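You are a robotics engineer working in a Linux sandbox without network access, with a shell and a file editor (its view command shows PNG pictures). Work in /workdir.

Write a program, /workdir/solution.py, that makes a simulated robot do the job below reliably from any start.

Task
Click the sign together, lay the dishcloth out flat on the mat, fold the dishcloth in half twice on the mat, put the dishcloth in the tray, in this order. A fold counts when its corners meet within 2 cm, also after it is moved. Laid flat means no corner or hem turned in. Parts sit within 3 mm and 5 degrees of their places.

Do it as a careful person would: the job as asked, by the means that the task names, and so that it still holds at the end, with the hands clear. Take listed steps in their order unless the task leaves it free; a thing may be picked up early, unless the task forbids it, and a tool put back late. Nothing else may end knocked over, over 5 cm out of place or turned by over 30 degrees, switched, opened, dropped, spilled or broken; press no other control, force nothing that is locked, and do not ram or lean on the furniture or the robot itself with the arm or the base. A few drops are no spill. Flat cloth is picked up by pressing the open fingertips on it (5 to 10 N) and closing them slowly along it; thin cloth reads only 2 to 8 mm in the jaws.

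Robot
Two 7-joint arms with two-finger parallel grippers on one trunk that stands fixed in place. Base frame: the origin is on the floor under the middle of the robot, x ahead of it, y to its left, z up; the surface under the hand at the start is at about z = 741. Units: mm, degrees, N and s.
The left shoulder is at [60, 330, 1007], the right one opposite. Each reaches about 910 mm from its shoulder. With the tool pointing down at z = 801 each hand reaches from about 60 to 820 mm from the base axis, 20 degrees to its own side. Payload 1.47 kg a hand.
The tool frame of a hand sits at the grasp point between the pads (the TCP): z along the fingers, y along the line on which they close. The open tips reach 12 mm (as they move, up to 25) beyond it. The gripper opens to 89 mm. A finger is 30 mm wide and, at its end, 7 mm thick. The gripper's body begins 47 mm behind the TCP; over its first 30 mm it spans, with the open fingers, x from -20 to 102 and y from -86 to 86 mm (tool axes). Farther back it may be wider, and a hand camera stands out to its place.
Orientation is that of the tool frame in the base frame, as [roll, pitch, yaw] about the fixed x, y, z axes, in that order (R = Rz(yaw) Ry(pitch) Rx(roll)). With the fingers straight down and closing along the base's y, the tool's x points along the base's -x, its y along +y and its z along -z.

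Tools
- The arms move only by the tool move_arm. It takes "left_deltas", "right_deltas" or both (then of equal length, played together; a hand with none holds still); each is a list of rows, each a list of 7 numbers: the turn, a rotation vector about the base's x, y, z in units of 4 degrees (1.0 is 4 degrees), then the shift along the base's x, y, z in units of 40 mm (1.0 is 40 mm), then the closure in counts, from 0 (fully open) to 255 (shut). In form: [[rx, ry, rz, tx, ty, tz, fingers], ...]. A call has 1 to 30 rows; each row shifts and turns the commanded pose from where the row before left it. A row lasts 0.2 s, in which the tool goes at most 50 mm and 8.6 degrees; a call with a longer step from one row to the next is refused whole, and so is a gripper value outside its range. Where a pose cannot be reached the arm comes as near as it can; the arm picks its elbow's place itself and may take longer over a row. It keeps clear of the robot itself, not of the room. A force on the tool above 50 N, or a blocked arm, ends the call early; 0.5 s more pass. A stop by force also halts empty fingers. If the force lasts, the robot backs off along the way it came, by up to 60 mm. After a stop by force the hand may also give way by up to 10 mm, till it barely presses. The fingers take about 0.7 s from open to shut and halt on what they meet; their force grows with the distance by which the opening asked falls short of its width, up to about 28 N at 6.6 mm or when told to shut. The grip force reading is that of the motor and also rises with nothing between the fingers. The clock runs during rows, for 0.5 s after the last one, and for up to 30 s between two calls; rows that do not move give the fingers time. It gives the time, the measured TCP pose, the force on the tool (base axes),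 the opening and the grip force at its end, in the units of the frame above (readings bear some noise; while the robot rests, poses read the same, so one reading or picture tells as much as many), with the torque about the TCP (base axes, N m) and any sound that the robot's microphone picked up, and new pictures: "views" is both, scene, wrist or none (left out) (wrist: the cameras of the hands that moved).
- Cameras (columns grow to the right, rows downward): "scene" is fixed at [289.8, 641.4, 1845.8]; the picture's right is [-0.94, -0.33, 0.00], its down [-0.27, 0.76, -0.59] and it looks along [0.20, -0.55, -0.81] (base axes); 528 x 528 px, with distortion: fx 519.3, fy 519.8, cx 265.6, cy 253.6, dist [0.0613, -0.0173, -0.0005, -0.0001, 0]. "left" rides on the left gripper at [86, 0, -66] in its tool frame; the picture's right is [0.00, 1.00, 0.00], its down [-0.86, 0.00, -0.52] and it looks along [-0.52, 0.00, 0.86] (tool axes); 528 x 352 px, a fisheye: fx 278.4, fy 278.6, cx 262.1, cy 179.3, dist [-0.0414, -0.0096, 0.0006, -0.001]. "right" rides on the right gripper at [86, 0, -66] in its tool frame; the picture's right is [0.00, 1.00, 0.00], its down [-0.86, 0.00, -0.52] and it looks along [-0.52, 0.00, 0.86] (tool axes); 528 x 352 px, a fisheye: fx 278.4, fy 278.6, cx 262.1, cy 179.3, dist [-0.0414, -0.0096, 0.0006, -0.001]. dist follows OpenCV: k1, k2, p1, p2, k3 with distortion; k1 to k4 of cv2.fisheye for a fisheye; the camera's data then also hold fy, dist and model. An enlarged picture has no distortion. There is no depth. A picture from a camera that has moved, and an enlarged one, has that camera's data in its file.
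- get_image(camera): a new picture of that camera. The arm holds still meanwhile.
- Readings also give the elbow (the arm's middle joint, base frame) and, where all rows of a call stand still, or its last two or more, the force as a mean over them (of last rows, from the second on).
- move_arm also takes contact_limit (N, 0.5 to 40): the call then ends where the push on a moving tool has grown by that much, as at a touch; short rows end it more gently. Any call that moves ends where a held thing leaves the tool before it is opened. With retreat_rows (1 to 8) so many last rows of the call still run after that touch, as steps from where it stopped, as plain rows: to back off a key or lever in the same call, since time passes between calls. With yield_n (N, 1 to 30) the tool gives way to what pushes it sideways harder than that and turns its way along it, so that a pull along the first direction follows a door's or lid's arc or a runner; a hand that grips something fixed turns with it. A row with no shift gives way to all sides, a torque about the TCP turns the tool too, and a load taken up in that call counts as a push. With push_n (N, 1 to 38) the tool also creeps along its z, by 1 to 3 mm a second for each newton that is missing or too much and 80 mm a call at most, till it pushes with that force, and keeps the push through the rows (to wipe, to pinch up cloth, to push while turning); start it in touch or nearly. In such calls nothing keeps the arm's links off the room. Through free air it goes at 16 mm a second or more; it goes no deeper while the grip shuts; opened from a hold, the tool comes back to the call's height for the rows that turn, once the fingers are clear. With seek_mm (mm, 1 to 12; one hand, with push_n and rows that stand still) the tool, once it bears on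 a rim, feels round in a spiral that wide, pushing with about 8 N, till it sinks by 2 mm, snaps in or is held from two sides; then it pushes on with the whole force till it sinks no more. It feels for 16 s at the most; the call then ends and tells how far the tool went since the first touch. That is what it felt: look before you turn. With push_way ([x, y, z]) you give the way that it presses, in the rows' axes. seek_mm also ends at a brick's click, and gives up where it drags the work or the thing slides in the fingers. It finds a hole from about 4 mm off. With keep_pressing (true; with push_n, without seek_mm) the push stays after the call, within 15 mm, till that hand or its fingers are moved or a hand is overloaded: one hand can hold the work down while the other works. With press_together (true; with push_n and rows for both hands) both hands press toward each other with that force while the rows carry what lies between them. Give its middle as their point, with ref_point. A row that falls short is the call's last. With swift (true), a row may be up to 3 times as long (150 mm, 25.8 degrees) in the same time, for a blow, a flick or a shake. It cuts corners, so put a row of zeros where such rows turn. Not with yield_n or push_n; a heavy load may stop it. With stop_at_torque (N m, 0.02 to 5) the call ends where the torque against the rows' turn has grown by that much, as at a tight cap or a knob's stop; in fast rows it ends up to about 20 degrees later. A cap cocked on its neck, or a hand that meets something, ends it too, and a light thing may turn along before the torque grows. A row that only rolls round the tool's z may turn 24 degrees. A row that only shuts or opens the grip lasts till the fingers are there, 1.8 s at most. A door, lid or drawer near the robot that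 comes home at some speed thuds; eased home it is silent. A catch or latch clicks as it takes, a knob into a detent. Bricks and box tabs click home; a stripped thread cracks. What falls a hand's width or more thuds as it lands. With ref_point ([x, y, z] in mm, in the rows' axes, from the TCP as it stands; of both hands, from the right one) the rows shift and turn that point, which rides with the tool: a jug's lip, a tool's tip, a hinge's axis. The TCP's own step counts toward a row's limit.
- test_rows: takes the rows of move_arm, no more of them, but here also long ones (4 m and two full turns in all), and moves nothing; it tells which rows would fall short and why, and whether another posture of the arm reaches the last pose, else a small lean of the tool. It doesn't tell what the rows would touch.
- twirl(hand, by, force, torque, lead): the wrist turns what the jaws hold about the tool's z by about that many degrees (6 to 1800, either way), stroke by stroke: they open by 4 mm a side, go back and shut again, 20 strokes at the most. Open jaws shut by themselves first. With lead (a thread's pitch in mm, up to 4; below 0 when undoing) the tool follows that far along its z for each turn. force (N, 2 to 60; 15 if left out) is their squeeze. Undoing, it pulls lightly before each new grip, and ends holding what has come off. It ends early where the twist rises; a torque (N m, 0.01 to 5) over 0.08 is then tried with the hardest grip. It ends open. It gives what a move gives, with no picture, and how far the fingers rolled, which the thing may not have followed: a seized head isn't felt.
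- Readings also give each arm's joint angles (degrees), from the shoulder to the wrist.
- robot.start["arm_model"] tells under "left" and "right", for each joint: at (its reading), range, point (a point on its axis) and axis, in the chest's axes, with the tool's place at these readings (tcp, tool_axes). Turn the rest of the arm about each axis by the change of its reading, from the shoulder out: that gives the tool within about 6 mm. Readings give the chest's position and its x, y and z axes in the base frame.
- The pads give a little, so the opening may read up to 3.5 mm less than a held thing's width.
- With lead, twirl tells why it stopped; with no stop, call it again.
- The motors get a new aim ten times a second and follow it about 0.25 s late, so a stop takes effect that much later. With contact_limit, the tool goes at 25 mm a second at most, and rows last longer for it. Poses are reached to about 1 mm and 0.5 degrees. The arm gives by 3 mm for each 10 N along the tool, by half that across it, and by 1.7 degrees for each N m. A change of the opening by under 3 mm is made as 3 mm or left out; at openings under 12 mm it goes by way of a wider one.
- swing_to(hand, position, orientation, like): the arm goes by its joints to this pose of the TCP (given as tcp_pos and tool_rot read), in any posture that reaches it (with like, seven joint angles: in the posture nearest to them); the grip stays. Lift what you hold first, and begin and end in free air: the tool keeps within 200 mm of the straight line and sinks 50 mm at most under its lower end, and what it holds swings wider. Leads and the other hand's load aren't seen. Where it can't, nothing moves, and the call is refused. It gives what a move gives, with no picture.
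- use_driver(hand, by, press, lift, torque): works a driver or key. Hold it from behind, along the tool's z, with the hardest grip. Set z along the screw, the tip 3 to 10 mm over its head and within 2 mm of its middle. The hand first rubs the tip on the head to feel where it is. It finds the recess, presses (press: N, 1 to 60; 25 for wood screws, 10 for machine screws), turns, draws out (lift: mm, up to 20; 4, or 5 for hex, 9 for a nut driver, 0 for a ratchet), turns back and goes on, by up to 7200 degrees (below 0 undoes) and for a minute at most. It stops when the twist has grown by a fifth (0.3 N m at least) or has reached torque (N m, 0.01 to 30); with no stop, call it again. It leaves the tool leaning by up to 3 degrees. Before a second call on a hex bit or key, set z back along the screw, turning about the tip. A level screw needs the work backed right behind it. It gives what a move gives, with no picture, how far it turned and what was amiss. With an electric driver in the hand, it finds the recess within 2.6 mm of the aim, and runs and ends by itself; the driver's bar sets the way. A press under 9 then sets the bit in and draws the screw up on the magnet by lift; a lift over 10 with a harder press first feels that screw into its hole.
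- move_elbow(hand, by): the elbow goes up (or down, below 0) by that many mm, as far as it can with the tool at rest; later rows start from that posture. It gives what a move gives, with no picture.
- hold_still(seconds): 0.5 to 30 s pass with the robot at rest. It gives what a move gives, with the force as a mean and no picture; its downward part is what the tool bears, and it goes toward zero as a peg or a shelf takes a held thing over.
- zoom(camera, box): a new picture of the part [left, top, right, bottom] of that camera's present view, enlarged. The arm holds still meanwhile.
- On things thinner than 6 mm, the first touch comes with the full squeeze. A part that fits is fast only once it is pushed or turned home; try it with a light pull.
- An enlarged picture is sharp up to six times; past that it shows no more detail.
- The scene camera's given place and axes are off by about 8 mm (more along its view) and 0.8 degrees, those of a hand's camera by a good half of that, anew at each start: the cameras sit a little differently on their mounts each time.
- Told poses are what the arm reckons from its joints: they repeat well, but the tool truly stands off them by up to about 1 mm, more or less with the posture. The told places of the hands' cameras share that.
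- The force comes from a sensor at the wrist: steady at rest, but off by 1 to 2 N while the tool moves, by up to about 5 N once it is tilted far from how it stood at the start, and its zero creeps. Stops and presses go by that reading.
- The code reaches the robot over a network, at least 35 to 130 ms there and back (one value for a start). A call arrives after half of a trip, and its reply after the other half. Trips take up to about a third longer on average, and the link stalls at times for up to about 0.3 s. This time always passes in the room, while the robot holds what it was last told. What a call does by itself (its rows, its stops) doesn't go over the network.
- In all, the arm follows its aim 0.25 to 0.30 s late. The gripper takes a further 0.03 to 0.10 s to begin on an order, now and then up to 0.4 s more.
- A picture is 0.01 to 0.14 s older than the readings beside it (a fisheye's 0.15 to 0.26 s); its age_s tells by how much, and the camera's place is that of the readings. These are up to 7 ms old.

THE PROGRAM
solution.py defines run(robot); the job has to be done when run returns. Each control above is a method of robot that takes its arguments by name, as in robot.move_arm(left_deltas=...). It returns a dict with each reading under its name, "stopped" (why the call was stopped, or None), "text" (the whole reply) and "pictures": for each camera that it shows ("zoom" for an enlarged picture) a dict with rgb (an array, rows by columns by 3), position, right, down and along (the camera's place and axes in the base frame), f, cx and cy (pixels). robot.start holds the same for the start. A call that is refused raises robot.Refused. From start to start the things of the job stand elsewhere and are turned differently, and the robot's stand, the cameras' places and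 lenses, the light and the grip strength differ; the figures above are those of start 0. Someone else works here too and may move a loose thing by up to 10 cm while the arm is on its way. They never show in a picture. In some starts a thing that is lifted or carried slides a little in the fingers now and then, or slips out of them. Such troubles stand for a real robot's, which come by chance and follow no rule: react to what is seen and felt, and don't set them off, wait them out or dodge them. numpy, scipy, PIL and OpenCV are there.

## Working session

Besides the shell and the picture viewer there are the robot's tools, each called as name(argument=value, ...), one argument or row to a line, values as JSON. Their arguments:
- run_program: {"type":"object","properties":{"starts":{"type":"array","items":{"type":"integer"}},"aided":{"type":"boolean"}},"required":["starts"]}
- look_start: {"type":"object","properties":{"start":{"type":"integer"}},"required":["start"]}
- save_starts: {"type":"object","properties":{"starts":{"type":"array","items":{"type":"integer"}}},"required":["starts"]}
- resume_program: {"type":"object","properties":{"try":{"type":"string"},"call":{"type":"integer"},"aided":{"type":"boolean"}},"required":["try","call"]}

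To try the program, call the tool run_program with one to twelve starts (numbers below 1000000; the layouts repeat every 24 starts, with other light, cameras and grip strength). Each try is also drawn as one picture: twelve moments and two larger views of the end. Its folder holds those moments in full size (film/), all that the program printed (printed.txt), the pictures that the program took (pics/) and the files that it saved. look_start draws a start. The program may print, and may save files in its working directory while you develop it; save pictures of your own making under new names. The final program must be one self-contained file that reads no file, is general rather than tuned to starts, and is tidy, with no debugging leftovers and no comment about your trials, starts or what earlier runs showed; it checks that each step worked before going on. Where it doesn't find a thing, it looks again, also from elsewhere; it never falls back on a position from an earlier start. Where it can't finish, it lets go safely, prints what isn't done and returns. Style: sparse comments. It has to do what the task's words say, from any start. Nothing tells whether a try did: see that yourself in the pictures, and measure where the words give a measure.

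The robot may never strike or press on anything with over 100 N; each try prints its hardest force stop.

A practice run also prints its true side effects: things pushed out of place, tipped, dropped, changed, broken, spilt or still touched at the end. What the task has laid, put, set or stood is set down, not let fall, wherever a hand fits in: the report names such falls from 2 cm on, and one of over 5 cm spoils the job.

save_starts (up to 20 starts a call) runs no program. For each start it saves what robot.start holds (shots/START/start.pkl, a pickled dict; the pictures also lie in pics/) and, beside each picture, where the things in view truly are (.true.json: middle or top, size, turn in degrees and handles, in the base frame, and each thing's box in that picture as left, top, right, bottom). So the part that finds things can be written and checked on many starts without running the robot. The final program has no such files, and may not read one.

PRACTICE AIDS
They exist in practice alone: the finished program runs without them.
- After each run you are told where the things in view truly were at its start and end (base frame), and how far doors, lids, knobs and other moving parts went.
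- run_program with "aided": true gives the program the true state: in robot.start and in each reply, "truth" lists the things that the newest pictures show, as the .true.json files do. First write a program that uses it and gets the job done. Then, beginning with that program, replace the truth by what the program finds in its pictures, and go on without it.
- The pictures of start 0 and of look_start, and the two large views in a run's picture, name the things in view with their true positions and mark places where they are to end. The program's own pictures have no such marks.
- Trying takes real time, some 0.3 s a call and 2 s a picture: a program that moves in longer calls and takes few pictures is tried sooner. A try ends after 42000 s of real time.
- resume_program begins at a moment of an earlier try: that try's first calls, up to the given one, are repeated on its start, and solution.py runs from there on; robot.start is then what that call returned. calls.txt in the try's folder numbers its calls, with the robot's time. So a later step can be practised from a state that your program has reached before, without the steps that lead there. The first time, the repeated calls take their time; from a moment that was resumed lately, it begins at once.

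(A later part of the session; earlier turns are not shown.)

run_program(
  starts=[72,73,74,75,76,77,78,79,80,81,82,83],
  aided=true,
)

```text
start 72: the program ran to its end; ended at 166 s after 81 calls; force stops 0; side effects: none; picture: runs/120_start72/film.png
truly, at the start (base frame, mm): card frame middle [678.0, -317.0, 769.0], turned -164.0 degrees; offer card middle [693.0, 149.0, 778.0], turned -87.0 degrees; header clip middle [689.0, 272.0, 755.0], turned 82.0 degrees; sign post middle [685.0, -209.0, 749.0], turned 176.0 degrees; sign post middle [670.0, -111.0, 749.0], turned 98.0 degrees; dishcloth middle [458.0, 253.0, 739.0], its own corners [[316.0, 462.0, 741.0], [273.0, 199.0, 674.0], [592.0, 52.0, 742.0], [691.0, 315.0, 741.0]], 100% lying open; mat top [490.0, -100.0, 741.0], turned -90.0 degrees; show tray top [545.0, -543.0, 744.0], turned -80.0 degrees
truly, at the end (base frame, mm): card frame middle [678.0, -317.0, 769.0], turned -164.0 degrees; offer card middle [693.0, 149.0, 778.0], turned -87.0 degrees; header clip middle [689.0, 272.0, 755.0], turned 82.0 degrees; sign post middle [685.0, -209.0, 749.0], turned 176.0 degrees; sign post middle [670.0, -111.0, 749.0], turned 98.0 degrees; dishcloth middle [487.0, -90.0, 743.0], its own corners [[431.0, -284.0, 744.0], [426.0, -289.0, 742.0], [425.0, 107.0, 742.0], [423.0, 108.0, 744.0]], 50% lying open; mat top [490.0, -100.0, 741.0], turned -90.0 degrees; show tray top [545.0, -543.0, 744.0], turned -80.0 degrees
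CFG dp=16,ln=0,inn=6,lf=0,inf=6,pics=2
FAILED the hands cannot reach the cloth
#81 end [[-59,-186,3],[-64,-191,1],[-65,205,1],[-67,206,3]]

start 73: the program ran to its end; ended at 146 s after 76 calls; force stops 0; side effects: none; picture: runs/120_start73/film.png
truly, at the start (base frame, mm): card frame middle [697.0, -111.0, 769.0], turned 155.0 degrees; offer card middle [720.0, 269.0, 778.0], turned -76.0 degrees; header clip middle [720.0, 394.0, 755.0], turned -136.0 degrees; sign post middle [685.0, 221.0, 750.0], turned -93.0 degrees; sign post middle [765.0, 160.0, 749.0], turned -97.0 degrees; dishcloth middle [477.0, 346.0, 741.0], its own corners [[274.0, 496.0, 736.0], [271.0, 214.0, 738.0], [672.0, 204.0, 741.0], [676.0, 479.0, 741.0]], 100% lying open; mat top [490.0, 0.0, 741.0], turned -90.0 degrees; show tray top [533.0, -393.0, 744.0], turned -91.0 degrees; card block middle [718.0, 269.0, 750.0], turned -76.0 degrees; tray middle [533.0, -393.0, 771.0], turned -91.0 degrees; sign foot middle [715.0, 100.0, 752.0], turned -90.0 degrees
truly, at the end (base frame, mm): card frame middle [697.0, -111.0, 769.0], turned 155.0 degrees; offer card middle [720.0, 270.0, 778.0], turned -74.0 degrees; header clip middle [720.0, 394.0, 755.0], turned -136.0 degrees; sign post middle [652.0, 220.0, 750.0], turned 95.0 degrees; sign post middle [765.0, 160.0, 749.0], turned -97.0 degrees; dishcloth middle [493.0, 8.0, 743.0], its own corners [[426.0, -186.0, 744.0], [421.0, -187.0, 742.0], [434.0, 207.0, 742.0], [433.0, 207.0, 744.0]], 50% lying open; mat top [490.0, 0.0, 741.0], turned -90.0 degrees; show tray top [533.0, -393.0, 744.0], turned -91.0 degrees; tray middle [533.0, -393.0, 771.0], turned -91.0 degrees
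CFG dp=16,ln=0,inn=6,lf=0,inf=6,pics=2
FAILED the hands cannot reach the cloth
#76 end [[-64,-188,3],[-69,-189,1],[-56,205,1],[-57,205,3]]

start 74: the program ran to its end; ended at 160 s after 85 calls; force stops 0; side effects: none; picture: runs/120_start74/film.png
truly, at the start (base frame, mm): card frame middle [746.0, -218.0, 768.0], turned 42.0 degrees; offer card middle [724.0, 163.0, 778.0], turned -62.0 degrees; header clip middle [749.0, 254.0, 755.0], turned -138.0 degrees; sign post middle [667.0, -189.0, 749.0], turned -68.0 degrees; dishcloth middle [449.0, 237.0, 739.0], its own corners [[273.0, 397.0, 711.0], [276.0, 119.0, 690.0], [634.0, 90.0, 742.0], [655.0, 361.0, 741.0]], 95% lying open; mat top [490.0, -100.0, 741.0], turned -90.0 degrees; show tray top [610.0, -449.0, 744.0], turned -94.0 degrees; card block middle [723.0, 162.0, 750.0], turned -62.0 degrees; sign foot middle [715.0, 0.0, 752.0], turned -90.0 degrees
truly, at the end (base frame, mm): card frame middle [746.0, -218.0, 768.0], turned 42.0 degrees; offer card middle [724.0, 163.0, 778.0], turned -62.0 degrees; header clip middle [749.0, 254.0, 755.0], turned -138.0 degrees; sign post middle [615.0, 198.0, 749.0], turned 124.0 degrees; sign post middle [667.0, -189.0, 749.0], turned -68.0 degrees; dishcloth middle [495.0, -97.0, 743.0], its own corners [[440.0, -299.0, 743.0], [429.0, -288.0, 742.0], [426.0, 98.0, 742.0], [421.0, 97.0, 743.0]], 50% lying open; mat top [490.0, -100.0, 741.0], turned -90.0 degrees; show tray top [610.0, -449.0, 744.0], turned -94.0 degrees
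CFG dp=16,ln=0,inn=6,lf=0,inf=6,pics=2
FAILED the hands cannot reach the cloth
#85 end [[-52,-199,2],[-63,-188,1],[-66,198,1],[-71,197,2]]

start 75: the program ran to its end; ended at 285 s after 146 calls; force stops 0; side effects: none; picture: runs/120_start75/film.png
truly, at the start (base frame, mm): card frame middle [620.0, -316.0, 769.0], turned -156.0 degrees; offer card middle [679.0, 106.0, 778.0], turned -88.0 degrees; header clip middle [637.0, 122.0, 755.0], turned -90.0 degrees; sign post middle [657.0, -143.0, 749.0], turned 165.0 degrees; sign post middle [663.0, -226.0, 749.0], turned -94.0 degrees; dishcloth middle [408.0, 213.0, 740.0], its own corners [[218.0, 345.0, 702.0], [217.0, 64.0, 725.0], [614.0, 87.0, 741.0], [593.0, 368.0, 741.0]], 100% lying open; mat top [440.0, -150.0, 741.0], turned -90.0 degrees; show tray top [544.0, -545.0, 744.0], turned -101.0 degrees; card block middle [677.0, 106.0, 750.0], turned -88.0 degrees; sign foot middle [665.0, -50.0, 752.0], turned -90.0 degrees; leaflet middle [838.0, -18.0, 873.0], turned -98.0 degrees
truly, at the end (base frame, mm): card frame middle [620.0, -316.0, 769.0], turned -156.0 degrees; offer card middle [679.0, 106.0, 778.0], turned -88.0 degrees; header clip middle [637.0, 122.0, 755.0], turned -90.0 degrees; sign post middle [657.0, -143.0, 749.0], turned 165.0 degrees; sign post middle [663.0, -226.0, 749.0], turned -94.0 degrees; dishcloth middle [494.0, -505.0, 751.0], its own corners [[415.0, -422.0, 758.0], [415.0, -415.0, 765.0], [422.0, -417.0, 774.0], [420.0, -438.0, 773.0]], 25% lying open; mat top [440.0, -150.0, 741.0], turned -90.0 degrees; show tray top [544.0, -545.0, 744.0], turned -101.0 degrees; tray middle [544.0, -545.0, 771.0], turned -101.0 degrees
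CFG dp=16,ln=22,inn=3,lf=18,inf=3,pics=2
#98 up [[6,-6],[9,1],[-1,-14]] S18 [5.6, 3.6]
#116 quarter m0.88 a0.95 yaw 90 [[3,-10],[4,4],[-7,-6]] SPREAD 15
#125 scoop 7.3 2.3
#128 a 21.0
#130 b 28.0 2.3
#133 c 22.0
#145 tray m0.81 a0.88 yaw 98 [[-1,-7],[7,-3],[2,-23]] SPREAD 25

start 76: the program ran to its end; ended at 163 s after 83 calls; force stops 0; side effects: none; picture: runs/120_start76/film.png
truly, at the start (base frame, mm): card frame middle [619.0, -209.0, 769.0], turned 18.0 degrees; offer card middle [644.0, 78.0, 778.0], turned -92.0 degrees; header clip middle [706.0, 148.0, 755.0], turned 96.0 degrees; sign post middle [659.0, -328.0, 749.0], turned 115.0 degrees; sign post middle [742.0, -320.0, 749.0], turned -153.0 degrees; dishcloth middle [402.0, 270.0, 739.0], its own corners [[249.0, 472.0, 741.0], [223.0, 204.0, 671.0], [547.0, 77.0, 742.0], [631.0, 345.0, 741.0]], 100% lying open; mat top [440.0, -150.0, 741.0], turned -90.0 degrees; show tray top [490.0, -585.0, 744.0], turned -92.0 degrees
truly, at the end (base frame, mm): card frame middle [619.0, -209.0, 769.0], turned 18.0 degrees; offer card middle [644.0, 78.0, 778.0], turned -92.0 degrees; header clip middle [706.0, 148.0, 755.0], turned 96.0 degrees; sign post middle [659.0, -328.0, 749.0], turned 115.0 degrees; sign post middle [742.0, -320.0, 749.0], turned -153.0 degrees; dishcloth middle [434.0, -139.0, 743.0], its own corners [[378.0, -332.0, 744.0], [373.0, -337.0, 742.0], [377.0, 55.0, 742.0], [363.0, 53.0, 743.0]], 50% lying open; mat top [440.0, -150.0, 741.0], turned -90.0 degrees; show tray top [490.0, -585.0, 744.0], turned -92.0 degrees
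CFG dp=16,ln=0,inn=6,lf=0,inf=6,pics=2
FAILED the hands cannot reach the cloth
#83 end [[-60,-184,3],[-65,-189,1],[-61,203,1],[-75,201,2]]

start 77: the program ran to its end; ended at 267 s after 149 calls; force stops 0; side effects: none; picture: runs/120_start77/film.png
truly, at the start (base frame, mm): card frame middle [683.0, -55.0, 768.0], turned -178.0 degrees; offer card middle [697.0, 162.0, 778.0], turned -103.0 degrees; header clip middle [634.0, 251.0, 755.0], turned 95.0 degrees; sign post middle [738.0, -223.0, 749.0], turned 125.0 degrees; sign post middle [677.0, -166.0, 749.0], turned -86.0 degrees; dishcloth middle [400.0, 307.0, 739.0], its own corners [[221.0, 406.0, 675.0], [227.0, 132.0, 738.0], [622.0, 213.0, 741.0], [561.0, 488.0, 741.0]], 100% lying open; mat top [440.0, -50.0, 741.0], turned -90.0 degrees; show tray top [524.0, -487.0, 744.0], turned -81.0 degrees; sign foot middle [665.0, 50.0, 752.0], turned -90.0 degrees; card block middle [696.0, 162.0, 750.0], turned -103.0 degrees; tray middle [524.0, -487.0, 771.0], turned -81.0 degrees
truly, at the end (base frame, mm): card frame middle [683.0, -55.0, 768.0], turned -178.0 degrees; offer card middle [697.0, 162.0, 778.0], turned -103.0 degrees; header clip middle [634.0, 251.0, 755.0], turned 95.0 degrees; sign post middle [738.0, -223.0, 749.0], turned 125.0 degrees; sign post middle [677.0, -166.0, 749.0], turned -86.0 degrees; dishcloth middle [489.0, -467.0, 750.0], its own corners [[399.0, -397.0, 766.0], [403.0, -394.0, 770.0], [415.0, -390.0, 775.0], [422.0, -450.0, 753.0]], 26% lying open; mat top [440.0, -50.0, 741.0], turned -90.0 degrees; show tray top [524.0, -487.0, 744.0], turned -81.0 degrees; tray middle [524.0, -487.0, 771.0], turned -81.0 degrees
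CFG dp=16,ln=22,inn=3,lf=18,inf=3,pics=2
#98 up [[4,-4],[10,1],[-4,-15]] S21 [3.7, 6.1]
#116 quarter m0.96 a1.02 yaw 92 [[-2,-6],[7,5],[-9,-10]] SPREAD 22
#128 scoop 6.8 5.4
#131 a 21.0
#133 b 20.0 5.4
#136 c 64.0
#148 tray m0.88 a0.94 yaw 102 [[-5,-2],[13,1],[7,-59]] SPREAD 64

start 78: the program ran to its end; ended at 284 s after 144 calls; force stops 0; side effects: none; picture: runs/120_start78/film.png
truly, at the start (base frame, mm): card frame middle [730.0, -184.0, 768.0], turned 11.0 degrees; offer card middle [705.0, 273.0, 778.0], turned -88.0 degrees; header clip middle [632.0, 271.0, 755.0], turned 58.0 degrees; sign post middle [732.0, 163.0, 749.0], turned -108.0 degrees; sign post middle [698.0, 32.0, 749.0], turned -12.0 degrees; dishcloth middle [421.0, 375.0, 740.0], its own corners [[241.0, 553.0, 741.0], [213.0, 275.0, 709.0], [593.0, 205.0, 742.0], [638.0, 483.0, 741.0]], 100% lying open; mat top [440.0, 50.0, 741.0], turned -90.0 degrees; show tray top [475.0, -394.0, 744.0], turned -90.0 degrees; tray middle [475.0, -394.0, 771.0], turned -90.0 degrees; sign foot middle [665.0, 150.0, 752.0], turned -90.0 degrees; card block middle [703.0, 273.0, 750.0], turned -88.0 degrees
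truly, at the end (base frame, mm): card frame middle [730.0, -184.0, 768.0], turned 11.0 degrees; offer card middle [705.0, 273.0, 778.0], turned -88.0 degrees; header clip middle [632.0, 271.0, 755.0], turned 58.0 degrees; sign post middle [732.0, 163.0, 749.0], turned -108.0 degrees; sign post middle [698.0, 32.0, 749.0], turned -12.0 degrees; dishcloth middle [441.0, -381.0, 749.0], its own corners [[359.0, -293.0, 752.0], [374.0, -287.0, 760.0], [383.0, -287.0, 761.0], [381.0, -290.0, 760.0]], 28% lying open; mat top [440.0, 50.0, 741.0], turned -90.0 degrees; show tray top [475.0, -394.0, 744.0], turned -90.0 degrees; tray middle [475.0, -394.0, 771.0], turned -90.0 degrees
CFG dp=16,ln=22,inn=3,lf=18,inf=3,pics=2
#93 up [[6,-3],[12,1],[-7,-13]] S24 [3.6, 6.4]
#111 quarter m0.96 a1.02 yaw 92 [[-14,-13],[3,3],[-11,-11]] SPREAD 23
#123 scoop 8.0 4.3
#126 a 21.0
#128 b 20.0 4.1
#131 c 26.0
#143 tray m0.94 a1.00 yaw 90 [[-15,-6],[9,0],[7,-3]] SPREAD 26

start 79: the program ran to its end; ended at 237 s after 121 calls; force stops 0; side effects: none; picture: runs/120_start79/film.png
truly, at the start (base frame, mm): card frame middle [712.0, -244.0, 768.0], turned 175.0 degrees; offer card middle [581.0, 219.0, 778.0], turned -60.0 degrees; header clip middle [592.0, 334.0, 755.0], turned -137.0 degrees; sign post middle [651.0, -147.0, 749.0], turned -98.0 degrees; sign post middle [597.0, -94.0, 749.0], turned 95.0 degrees; dishcloth middle [361.0, 337.0, 739.0], its own corners [[212.0, 542.0, 741.0], [173.0, 276.0, 679.0], [502.0, 141.0, 742.0], [592.0, 407.0, 741.0]], 100% lying open; mat top [390.0, -50.0, 741.0], turned -90.0 degrees; show tray top [499.0, -434.0, 744.0], turned -95.0 degrees; card block middle [579.0, 218.0, 750.0], turned -60.0 degrees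; sign foot middle [615.0, 50.0, 752.0], turned -90.0 degrees; leaflet middle [812.0, 90.0, 873.0], turned -90.0 degrees
truly, at the end (base frame, mm): card frame middle [712.0, -244.0, 768.0], turned 175.0 degrees; offer card middle [581.0, 219.0, 778.0], turned -60.0 degrees; header clip middle [585.0, 335.0, 755.0], turned -144.0 degrees; sign post middle [651.0, -147.0, 749.0], turned -98.0 degrees; sign post middle [597.0, -94.0, 749.0], turned 95.0 degrees; dishcloth middle [391.0, -65.0, 745.0], its own corners [[316.0, 14.0, 742.0], [327.0, 34.0, 743.0], [331.0, 37.0, 744.0], [323.0, 26.0, 746.0]], 27% lying open; mat top [390.0, -50.0, 741.0], turned -90.0 degrees; show tray top [499.0, -434.0, 744.0], turned -95.0 degrees
CFG dp=16,ln=22,inn=3,lf=18,inf=3,pics=2
#102 up [[2,-7],[10,0],[-2,-14]] S19 [4.5, 3.9]
#120 quarter m0.97 a1.03 yaw 90 [[-11,-20],[4,3],[-4,-8]] SPREAD 28

start 80: the program ran to its end; ended at 307 s after 163 calls; force stops 0; side effects: none; picture: runs/120_start80/film.png
truly, at the start (base frame, mm): card frame middle [684.0, -127.0, 768.0], turned -114.0 degrees; offer card middle [679.0, 257.0, 778.0], turned -88.0 degrees; header clip middle [702.0, 403.0, 755.0], turned 6.0 degrees; sign post middle [610.0, 261.0, 749.0], turned -27.0 degrees; sign post middle [803.0, -183.0, 749.0], turned 130.0 degrees; dishcloth middle [409.0, 314.0, 740.0], its own corners [[273.0, 526.0, 741.0], [222.0, 265.0, 677.0], [545.0, 121.0, 742.0], [633.0, 347.0, 741.0]], 97% lying open; mat top [440.0, 0.0, 741.0], turned -90.0 degrees; show tray top [522.0, -421.0, 744.0], turned -87.0 degrees; card block middle [677.0, 256.0, 750.0], turned -88.0 degrees; sign foot middle [665.0, 100.0, 752.0], turned -90.0 degrees; tray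 middle [522.0, -421.0, 771.0], turned -87.0 degrees
truly, at the end (base frame, mm): card frame middle [684.0, -127.0, 768.0], turned -114.0 degrees; offer card middle [679.0, 257.0, 778.0], turned -88.0 degrees; header clip middle [702.0, 403.0, 755.0], turned 6.0 degrees; sign post middle [610.0, 261.0, 749.0], turned -27.0 degrees; sign post middle [803.0, -183.0, 749.0], turned 130.0 degrees; dishcloth middle [478.0, -404.0, 750.0], its own corners [[397.0, -321.0, 759.0], [409.0, -315.0, 767.0], [416.0, -314.0, 768.0], [413.0, -318.0, 766.0]], 25% lying open; mat top [440.0, 0.0, 741.0], turned -90.0 degrees; show tray top [522.0, -421.0, 744.0], turned -87.0 degrees; tray middle [522.0, -421.0, 771.0], turned -87.0 degrees
CFG dp=16,ln=0,inn=6,lf=18,inf=3,pics=2
#116 up [[0,-4],[7,2],[-4,-7]] S14 [3.6, 2.4]
#133 quarter m0.98 a1.06 yaw 108 [[-11,-10],[-2,5],[-16,-11]] SPREAD 21
#142 scoop 8.4 3.6
#145 a 22.0
#147 b 18.0 3.6
#150 c 22.0
#162 tray m0.93 a0.97 yaw 90 [[-12,-6],[7,1],[4,-3]] SPREAD 22

start 81: the program ran to its end; ended at 241 s after 138 calls; force stops 0; side effects: show towel is still touched; picture: runs/120_start81/film.png
truly, at the start (base frame, mm): card frame middle [617.0, -348.0, 769.0], turned 26.0 degrees; offer card middle [626.0, 85.0, 778.0], turned -78.0 degrees; header clip middle [719.0, 137.0, 755.0], turned -104.0 degrees; sign post middle [661.0, -264.0, 749.0], turned -124.0 degrees; sign post middle [740.0, -372.0, 749.0], turned -28.0 degrees; dishcloth middle [470.0, 277.0, 741.0], its own corners [[259.0, 416.0, 741.0], [270.0, 134.0, 741.0], [672.0, 145.0, 741.0], [661.0, 426.0, 741.0]], 100% lying open; mat top [440.0, -150.0, 741.0], turned -90.0 degrees; show tray top [560.0, -562.0, 744.0],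 turned -90.0 degrees; card block middle [625.0, 85.0, 750.0], turned -78.0 degrees; sign foot middle [665.0, -50.0, 752.0], turned -90.0 degrees; leaflet middle [859.0, -50.0, 873.0], turned -90.0 degrees
truly, at the end (base frame, mm): card frame middle [617.0, -348.0, 769.0], turned 26.0 degrees; offer card middle [626.0, 85.0, 778.0], turned -78.0 degrees; header clip middle [719.0, 137.0, 755.0], turned -104.0 degrees; sign post middle [661.0, -264.0, 749.0], turned -124.0 degrees; sign post middle [740.0, -372.0, 749.0], turned -28.0 degrees; dishcloth middle [477.0, -157.0, 776.0], its own corners [[362.0, -366.0, 742.0], [601.0, -308.0, 802.0], [548.0, 27.0, 786.0], [336.0, 22.0, 742.0]], 80% lying open; mat top [440.0, -150.0, 741.0], turned -90.0 degrees; show tray top [560.0, -562.0, 744.0], turned -90.0 degrees; card block middle [625.0, 85.0, 750.0], turned -78.0 degrees; sign foot middle [665.0, -50.0, 752.0], turned -90.0 degrees; tray middle [560.0, -562.0, 771.0], turned -90.0 degrees; leaflet middle [859.0, -50.0, 873.0], turned -90.0 degrees
CFG dp=16,ln=0,inn=6,lf=18,inf=3,pics=2
FAILED the cloth could not be laid out on the mat

start 82: the program ran to its end; ended at 117 s after 58 calls; force stops 0; side effects: none; picture: runs/120_start82/film.png
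truly, at the start (base frame, mm): card frame middle [700.0, -240.0, 768.0], turned -79.0 degrees; offer card middle [743.0, 162.0, 778.0], turned -100.0 degrees; header clip middle [721.0, 269.0, 755.0], turned -3.0 degrees; sign post middle [676.0, -98.0, 750.0], turned -20.0 degrees; sign post middle [767.0, -70.0, 749.0], turned 109.0 degrees; dishcloth middle [461.0, 312.0, 740.0], its own corners [[267.0, 431.0, 698.0], [274.0, 153.0, 736.0], [673.0, 198.0, 741.0], [637.0, 477.0, 741.0]], 100% lying open; mat top [490.0, -50.0, 741.0], turned -90.0 degrees; show tray top [592.0, -472.0, 744.0], turned -91.0 degrees; sign foot middle [715.0, 50.0, 752.0], turned -90.0 degrees
truly, at the end (base frame, mm): card frame middle [700.0, -240.0, 768.0], turned -79.0 degrees; offer card middle [743.0, 162.0, 778.0], turned -100.0 degrees; header clip middle [721.0, 269.0, 755.0], turned -3.0 degrees; sign post middle [676.0, -98.0, 750.0], turned -20.0 degrees; sign post middle [767.0, -70.0, 749.0], turned 109.0 degrees; dishcloth middle [492.0, -48.0, 743.0], its own corners [[423.0, -254.0, 743.0], [423.0, -248.0, 742.0], [433.0, 149.0, 742.0], [428.0, 149.0, 744.0]], 53% lying open; mat top [490.0, -50.0, 741.0], turned -90.0 degrees; show tray top [592.0, -472.0, 744.0], turned -91.0 degrees
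CFG dp=0,ln=0,inn=4,lf=0,inf=6,pics=2
FAILED the hands cannot reach the cloth
#58 end [[-67,-206,2],[-67,-200,1],[-57,197,1],[-62,197,3]]

start 83: the program ran to its end; ended at 123 s after 60 calls; force stops 0; side effects: none; picture: runs/120_start83/film.png
truly, at the start (base frame, mm): card frame middle [715.0, -44.0, 768.0], turned 104.0 degrees; offer card middle [625.0, 317.0, 778.0], turned -119.0 degrees; header clip middle [758.0, 407.0, 755.0], turned -20.0 degrees; sign post middle [694.0, -169.0, 749.0], turned -71.0 degrees; sign post middle [615.0, 53.0, 750.0], turned -17.0 degrees; dishcloth middle [400.0, 460.0, 739.0], its own corners [[233.0, 651.0, 740.0], [225.0, 379.0, 673.0], [556.0, 276.0, 742.0], [623.0, 549.0, 741.0]], 99% lying open; mat top [440.0, 50.0, 741.0], turned -90.0 degrees; show tray top [565.0, -367.0, 744.0], turned -94.0 degrees; card block middle [623.0, 318.0, 750.0], turned -119.0 degrees; tray middle [565.0, -367.0, 771.0], turned -94.0 degrees; sign foot middle [665.0, 150.0, 752.0], turned -90.0 degrees
truly, at the end (base frame, mm): card frame middle [715.0, -44.0, 768.0], turned 104.0 degrees; offer card middle [625.0, 317.0, 778.0], turned -119.0 degrees; header clip middle [758.0, 407.0, 755.0], turned -20.0 degrees; sign post middle [694.0, -169.0, 749.0], turned -71.0 degrees; sign post middle [615.0, 53.0, 750.0], turned -17.0 degrees; dishcloth middle [442.0, 50.0, 743.0], its own corners [[371.0, -155.0, 743.0], [372.0, -150.0, 742.0], [382.0, 244.0, 742.0], [380.0, 249.0, 744.0]], 54% lying open; mat top [440.0, 50.0, 741.0], turned -90.0 degrees; show tray top [565.0, -367.0, 744.0], turned -94.0 degrees
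CFG dp=0,ln=0,inn=4,lf=0,inf=6,pics=2
FAILED the hands cannot reach the cloth
#60 end [[-69,-207,2],[-68,-202,1],[-58,192,1],[-60,197,3]]
```

```bash
cd /workdir && ls && wc -l src/*.py && cat mk.sh
```

```text
dev
lastz.sh
lastz2.sh
mk.sh
ms.sh
pics
pk.sh
runs
shots
solution.py
src
start0
states
tmp
   398 src/a_core.py
    81 src/b_view.py
   124 src/c_fit.py
   221 src/d_parts.py
   126 src/dbg.py
   290 src/e_chart.py
    71 src/f_plan.py
   292 src/g_sign.py
   233 src/h_cloth.py
   187 src/i_fold.py
    36 src/j_main.py
  2059 total
#!/bin/bash
cd /workdir; cat src/[a-z]_*.py src/dbg.py dev/$1.py > solution.py
```

```bash
cd /workdir && cat src/a_core.py
```

```text
"""Click the price sign together, then lay out, fold twice and put away the dishcloth."""
import collections
import contextlib
import functools
import itertools
import re

import cv2
import numpy as np
from scipy.optimize import least_squares
from scipy.spatial.transform import Rotation

X, Y, Z = np.eye(3)
TABLE = 740.0
MAT = 741.0


class Failed(Exception):
    """A step did not work."""


class Hopeless(Exception):
    """Trying again will not help."""


# ---------------------------------------------------------------- geometry

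def unit(v):
    v = np.asarray(v, float)
    return v / np.linalg.norm(v, axis=-1, keepdims=True)


def norm(v):
    return np.linalg.norm(v, axis=-1)


def sin(deg):
    return np.sin(np.radians(deg))


def cos(deg):
    return np.cos(np.radians(deg))


def wrap(deg, period=360):
    return (deg + period / 2) % period - period / 2


def heading(deg):
    return np.array([cos(deg), sin(deg), 0.0])


def bearing(v):
    return np.degrees(np.arctan2(v[1], v[0]))


def at(p, z):
    return np.array([p[0], p[1], z], float)


def turn(axis, deg):
    return Rotation.from_rotvec(unit(axis) * np.radians(deg)).as_matrix()


def turn_between(R0, R1):
    return Rotation.from_matrix(R1 @ R0.T).as_rotvec(degrees=True)


def tool(azimuth, tilt=0.0, roll=0.0):
    """Fingers down, camera side toward the azimuth; a positive tilt points them to that side."""
    return turn(Z, azimuth) @ turn(Y, -tilt) @ turn(X, roll) @ np.diag([1.0, -1.0, -1.0])


def tip(width):
    """How far the fingertips reach beyond the TCP at this opening."""
    return 12 + 13 * np.sqrt(max(0.0, 1 - (width / 89) ** 2))


def ramp(n):
    return np.arange(1, n + 1) / n


def polyline(points, step):
    points = np.array(points, float)
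    s = np.r_[0, np.cumsum(norm(np.diff(points, axis=0)))]
    marks = ramp(int(np.ceil(s[-1] / step))) * s[-1]
    return np.stack([np.interp(marks, s, column) for column in points.T], 1)


class Box:
    def __init__(self, centre, R, size):
        self.centre, self.R, self.half = np.array(centre, float), R, np.array(size, float) / 2

    def lattice(self):
        return block(*np.outer(self.half, np.linspace(-1, 1, 7))) @ self.R.T + self.centre

    def distance(self, points):
        d = np.abs((points - self.centre) @ self.R) - self.half
        return norm(np.maximum(d, 0)) + np.minimum(d.max(-1), 0)

    def hides(self, origin, points, margin):
        start, ways = (origin - self.centre) @ self.R, (points - origin) @ self.R + 1e-9
        a, b = (-self.half - margin - start) / ways, (self.half + margin - start) / ways
        enter, leave = np.minimum(a, b).max(-1), np.maximum(a, b).min(-1)
        return (enter < leave) & (enter < 1) & (enter > 0)


def boxed(pieces, p, R):
    return [Box(p + R @ (piece.min(0) + piece.max(0)) / 2, R, np.ptp(piece, axis=0)) for piece in pieces]


def balls_in(low, high, radius):
    """Spheres (x, y, z, r) that line the inside of a box."""
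    low, high = np.array(low) + radius, np.array(high) - radius
    axes = [np.linspace(a, b, 1 + int(np.ceil(abs(b - a) / (1.6 * radius) - 1e-6))) for a, b in zip(low, high)]
    return np.array([(*p, radius) for p in itertools.product(*axes)])


@functools.lru_cache(None)
def hand_shape(width):
    w, t = width / 2, tip(width)
    linkage = [(x, w + y, t - z, 10) for x in (-4, 4) for y, z in ((10, 46), (22, 55), (34, 64), (42 - w / 5, 68 + w / 4))]
    finger = np.vstack([balls_in((-15, w, t - 14), (15, w + 7, t), 3.5),
                        balls_in((-15, w, t - 44), (15, w + 14, t - 13), 7), linkage])
    body = np.vstack([balls_in((-24, -51, -75), (24, 51, -46), 12),
                      balls_in((-36, -52, -175), (36, 52, -70), 26),
                      balls_in((-54, -18, -122), (-30, 18, -80), 12),
                      balls_in((76, -20, -102), (110, 20, -60), 14),
                      [(45, 0, -115, 12), (65, 0, -103, 12), (0, 0, -200, 44), (0, 0, -245, 48)]])
    return np.vstack([finger, finger * [1, -1, 1, 1], body])


# ---------------------------------------------------------------- kinematics

class Chain:
    """Batched kinematics of one arm, from the model that the robot tells."""

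    def __init__(self, start, side):
        model = start["arm_model"][side]
        origin, axes = np.array(start["chest position"]), np.array(start["chest axes"])
        self.zero, self.limits = np.array(model["at"]), np.array(model["range"])
        self.points = np.array(model["point"]) @ axes + origin
        self.axes = unit(np.array(model["axis"]) @ axes)
        self.tcp = np.array(model["tcp"]) @ axes + origin
        self.frame = Rotation.from_matrix((np.array(model["tool_axes"]) @ axes).T).as_matrix()
        self.skew = np.array([np.cross(np.eye(3), a) for a in self.axes])
        self.shoulder = self.points[0]

    def forward(self, q):
        d = np.radians(q - self.zero)[..., None, None]
        turns = np.eye(3) + np.sin(d) * self.skew + (1 - np.cos(d)) * (self.skew @ self.skew)
        R, t = np.tile(np.eye(3), (len(q), 1, 1)), np.zeros((len(q), 3))
        points, axes = np.empty((2, len(q), 7, 3))
        for i in range(7):
            points[:, i], axes[:, i] = R @ self.points[i] + t, R @ self.axes[i]
            R = R @ turns[:, i]
            t = points[:, i] - R @ self.points[i]
        return R @ self.tcp + t, R @ self.frame, points, axes

    def linearise(self, q, p, R):
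        p0, R0, points, axes = self.forward(q)
        error = np.c_[p - p0, 200 * Rotation.from_matrix(R @ R0.swapaxes(1, 2)).as_rotvec()]
        return error, np.concatenate([np.cross(axes, p0[:, None] - points), 200 * axes], 2)

    def solve(self, p, R, q, relax=30):
        """Joint angles and a strain figure (above 10: out of reach) for each pose, starting from q."""
        weight = np.array([0, 0, 60, 0, 20, 0, 3.0])
        for i in range(relax + 12):
            error, Jt = self.linearise(q, p, R)
            error *= np.minimum(1, 120 / (norm(error) + 1e-9))[:, None]
            pull = weight * (i < relax)
            step = np.linalg.solve(Jt @ Jt.swapaxes(1, 2) + np.diag(pull + 40),
                                   Jt @ error[..., None] - (pull * np.radians(q))[..., None])[..., 0]
            q = np.clip(q + np.clip(np.degrees(step), -20, 20), self.limits[:, 0] + 3, self.limits[:, 1] - 3)
        error, Jt = self.linearise(q, p, R)
        margin = np.minimum(q - self.limits[:, 0], self.limits[:, 1] - q)
        agility = np.linalg.svd(Jt, compute_uv=False)[:, -1]
        strain = ((q[:, 2] / 50) ** 2 + (q[:, 4] / 70) ** 2 + (q[:, 6] / 170) ** 2
                  + (np.maximum(0, 25 - margin) ** 2).sum(1) / 80
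                  + (np.maximum(0, 50 - q[:, 3]) / 9) ** 2 + (np.maximum(0, 50 - agility) / 18) ** 2)
        return q, strain + np.where(norm(error) > 1, 100 + norm(error), 0)

    def postures(self, p, R):
        """The most relaxed posture, elbow up, for each pose."""
        p, R = np.reshape(p, (-1, 3)), np.reshape(R, (-1, 3, 3))
        out = p - 240 * R[:, :, 2] - self.shoulder
        base = np.degrees(np.arctan2(out[:, 1], out[:, 0])) * self.axes[0, 2].round()
        seeds = np.array([(0, 10, 0, 105, q5, q6, q7) for q5, q6 in ((0, 60), (0, -40), (50, 40), (-50, 40))
                          for q7 in (-110, 0, 110)], float)
        q = np.tile(seeds, (len(p), 1))
        q[:, 0] = np.repeat(base, len(seeds))
        q, strain = self.solve(np.repeat(p, len(seeds), 0), np.repeat(R, len(seeds), 0), q)
        best = strain.reshape(len(p), -1).argmin(1) + np.arange(len(p)) * len(seeds)
        return q[best], strain[best]

    def links(self, q):
        """Spheres along the upper arm and the cranked forearm."""
        points, axes = self.forward(q)[2:]
        shoulder, elbow, wrist = points[:, 1], points[:, 3], points[:, 4]
        crank = wrist - axes[:, 4] * ((wrist - elbow) * axes[:, 4]).sum(1, keepdims=True) * 0.7
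        balls = [np.c_[a + (b - a) * t, np.full(len(q), radius)] for a, b, radius, count
                 in ((shoulder, elbow, 66.0, 4), (elbow, crank, 58.0, 2), (crank, wrist, 52.0, 4)) for t in ramp(count)]
        return np.stack(balls, 1)


# ---------------------------------------------------------------- motion

class Rig:
    """The robot with its latest readings and what is known to stand around it."""

    def __init__(self, robot):
        self.robot, self.reading, self.settled, self.rows_played = robot, robot.start, False, 0
        self.fixtures, self.parts = {"unseen": [Box((950, 0, TABLE + 130), np.eye(3), (460, 1400, 260))]}, []
        self.mat, self.low, self.high, self.doubted, self.dropped = None, None, None, [], False
        self.left, self.right = self.hands = Hand(self, "left"), Hand(self, "right")

    def call(self, control, **arguments):
        try:
            reply = getattr(self.robot, control)(**arguments)
        except self.robot.Refused as why:
            raise Failed(f"{control} was refused: {why}") from None
        if "left_tcp_pos" in reply:
            self.reading, self.settled = reply, control == "hold_still"
        return reply

    def all(self, kind):
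        return [part for part in self.parts if type(part) is kind]

    def settle(self):
        """Pictures lag behind the readings, so they only count once the arms have come to rest."""
        if not self.settled:
            self.call("hold_still", seconds=0.8)

    def play(self, tracks, **options):
        """Runs (position, orientation, opening) rows for each hand; None keeps a value. Returns why it stopped."""
        for first in range(0, len(next(iter(tracks.values()))), 30):
            before = {hand: (hand.aim_p, hand.aim_R) for hand in tracks}
            rows = {hand.side + "_deltas": [hand.row(*pose) for pose in track[first:first + 30]]
                    for hand, track in tracks.items()}
            try:
                stopped = self.call("move_arm", views="none", **rows, **options)["stopped"]
            except Failed:
                for hand, aim in before.items():
                    hand.aim_p, hand.aim_R = aim
                raise
            self.rows_played = first + next((int(n) for n in re.findall(r"in row (\d+)", stopped or "")), 30)
            for hand in tracks:
                if stopped or "push_n" in options:
                    hand.aim_p = hand.p
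                if stopped and norm(turn_between(hand.R, hand.aim_R)) > 1.5:
                    hand.aim_R = hand.R
            if stopped:
                return stopped
        return None

    def clearance(self, balls, ignore=(), floor=True):
        """Least gap between each set of spheres and the room."""
        gap = balls[..., 2] - TABLE if floor else np.full(balls.shape[:-1], 999.0)
        loose = [part.boxes() for part in self.parts if part not in ignore and not part.holder]
        for box in itertools.chain(*self.fixtures.values(), *loose):
            gap = np.minimum(gap, box.distance(balls[..., :3]))
        return (gap - balls[..., 3]).min(-1)


class Hand:
    def __init__(self, rig, side):
        self.rig, self.side = rig, side
        self.sign = 1 if side == "left" else -1
        self.chain = Chain(rig.robot.start, side)
        self.aim_p, self.aim_R = self.p, self.R
        self.opening = 0.0 if self.read("finger_force") > 10 else float(self.width)
        self.held, self.squeezed = None, 0.0
        self.eye = Eye(self)

    def read(self, name):
        return np.array(self.rig.reading[f"{self.side}_{name}"], float)

    p = property(lambda self: self.read("tcp_pos"))
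    R = property(lambda self: Rotation.from_euler("xyz", self.read("tool_rot"), degrees=True).as_matrix())
    q = property(lambda self: self.read("joint angles"))
    width = property(lambda self: self.read("gripper_width"))
    force = property(lambda self: self.read("ft_force"))
    torque = property(lambda self: self.read("wrist_torque"))
    other = property(lambda self: self.rig.right if self.sign > 0 else self.rig.left)

    def outward(self, p):
        return bearing(p - self.chain.shoulder)

    def row(self, p, R, opening):
        p = self.aim_p if p is None else np.array(p, float)
        R = self.aim_R if R is None else R
        self.opening = self.opening if opening is None else float(opening)
        row = [*turn_between(self.aim_R, R) / 4, *(p - self.aim_p) / 40, np.clip(255 * (1 - self.opening / 89), 0, 255)]
        self.aim_p, self.aim_R = p, R
        return [float(v) for v in row]

    def play(self, track, **options):
        return self.rig.play({self: track}, **options)

    def line(self, p=None, R=None, opening=None, step=25.0, rows=None):
        p = self.aim_p if p is None else np.array(p, float)
        spin = np.zeros(3) if R is None else turn_between(self.aim_R, R)
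        rows = rows or int(max(1, np.ceil(norm(p - self.aim_p) / step), np.ceil(norm(spin) / 6)))
        return [(self.aim_p + (p - self.aim_p) * t,
                 Rotation.from_rotvec(spin * t, degrees=True).as_matrix() @ self.aim_R, opening) for t in ramp(rows)]

    def move(self, p=None, R=None, opening=None, step=25.0, rest=0):
        """A straight move through free air, which has to arrive."""
        p, R = self.aim_p if p is None else p, self.aim_R if R is None else R
        for _ in range(2):
            stopped = self.play(self.line(p, R, opening, step) + [(None, None, None)] * rest)
            if stopped:
                break
            if norm(self.p - p) < 3 and norm(turn_between(self.R, R)) < 2:
                return
            self.aim_p, self.aim_R = self.p, self.R
        raise Failed(f"the {self.side} hand did not arrive: {stopped or 'out of reach'}")

    def grip(self, opening):
        if opening != self.opening:
            self.play([(None, None, opening)] + [(None, None, None)] * (2 if opening == 0 else 0))

    def shape(self, p, R, opening):
        balls = np.vstack([hand_shape(round(float(opening))), *([self.held.balls()] if self.held else [])])
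        centres = np.einsum("nij,kj->nki", np.reshape(R, (-1, 3, 3)), balls[:, :3]) + np.reshape(p, (-1, 1, 3))
        return np.concatenate([centres, np.broadcast_to(balls[:, 3:], (*centres.shape[:2], 1))], 2)

    def body(self, q, opening):
        p, R = self.chain.forward(q)[:2]
        return np.concatenate([self.shape(p, R, opening), self.chain.links(q)], 1)

    def room(self, q, opening, ignore=(), alone=False):
        """Least gap to the room and, unless that is going to make way, to the other arm in each posture."""
        mine = self.body(q, opening)
        if alone:
            return self.rig.clearance(mine, ignore)
        theirs = self.other.body(self.other.q[None], self.other.width)[0]
        large, theirs = mine[:, mine[0, :, 3] > 10], theirs[theirs[:, 3] > 10]
        apart = norm(large[:, :, None, :3] - theirs[:, :3]) - large[:, :, None, 3] - theirs[:, 3]
        return np.minimum(self.rig.clearance(mine, ignore), apart.min((1, 2)) - 30)

    def route(self, goal):
        """Postures from here to the goal that keep clear, raising the arm where needed."""
        start, best = self.q, None
        ends = self.room(np.array([start, goal]), self.width).min()
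        for lift, fold in ((0, 0), (12, 0), (20, 15), (32, 20), (45, 35)):
            up = np.array([0, -lift, 0, fold, 0, 0, 0.0])
            via = [start, goal] if lift == 0 else [start, *np.clip([start + up, goal + up], *(self.chain.limits + [6, -6]).T), goal]
            gap = self.room(polyline(via, 4), self.width).min()
            if best is None or gap > best[0]:
                best = gap, via
            if gap > min(30, ends - 2):
                break
        if best[0] < min(6, ends - 2):
            raise Failed(f"no clear way for the {self.side} arm")
        return best[1]

    def swing(self, q):
        """Goes to a posture along the joints' straight line, in parts that the robot takes as given."""
        start = self.q
        p = self.chain.forward(start + (q - start) * np.linspace(0, 1, 13)[:, None])[0]
        bulge = norm(p - np.linspace(p[0], p[-1], 13)).max()
        if bulge > 120 or p[:, 2].min() < min(p[0, 2], p[-1, 2]) - 30:
            self.swing((start + q) / 2)
            return self.swing(q)
        p, R = (v[0] for v in self.chain.forward(q[None])[:2])
        try:
            stopped = self.rig.call("swing_to", hand=self.side, position=p.tolist(), like=q.tolist(),
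                                    orientation=Rotation.from_matrix(R).as_euler("xyz", degrees=True).tolist())["stopped"]
        except Failed:
            if np.abs(q - start).max() < 25:
                raise
            self.swing((start + q) / 2)
            return self.swing(q)
        self.aim_p, self.aim_R = (self.p, self.R) if stopped else (p, R)
        if stopped:
            raise Failed(f"the {self.side} arm was stopped: {stopped}")

    def go(self, p, R, q=None):
        if q is None:
            (q,), (strain,) = self.chain.postures(p, R)
            if strain > 100:
                raise Failed(f"the {self.side} arm cannot reach {np.round(p)}")
        if np.abs(q - self.q).max() < 12 and self.room(polyline([self.q, q + 1e-3], 3), self.width).min() > 10:
            return self.move(p, R)
        for posture in self.route(q)[1:]:
            self.swing(posture)

    def home_in(self, p, R):
        """Corrects for the play in the joints."""
        self.move(p, R, step=10, rest=2)
        if norm(self.p - p) > 0.4:
            self.move(self.aim_p + p - self.p, rest=2)

    def park(self):
        p = np.array([330, self.sign * 600, 1010.0])
        if norm(self.p - p) > 20:
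            self.go(p, tool(self.outward(p)))
```

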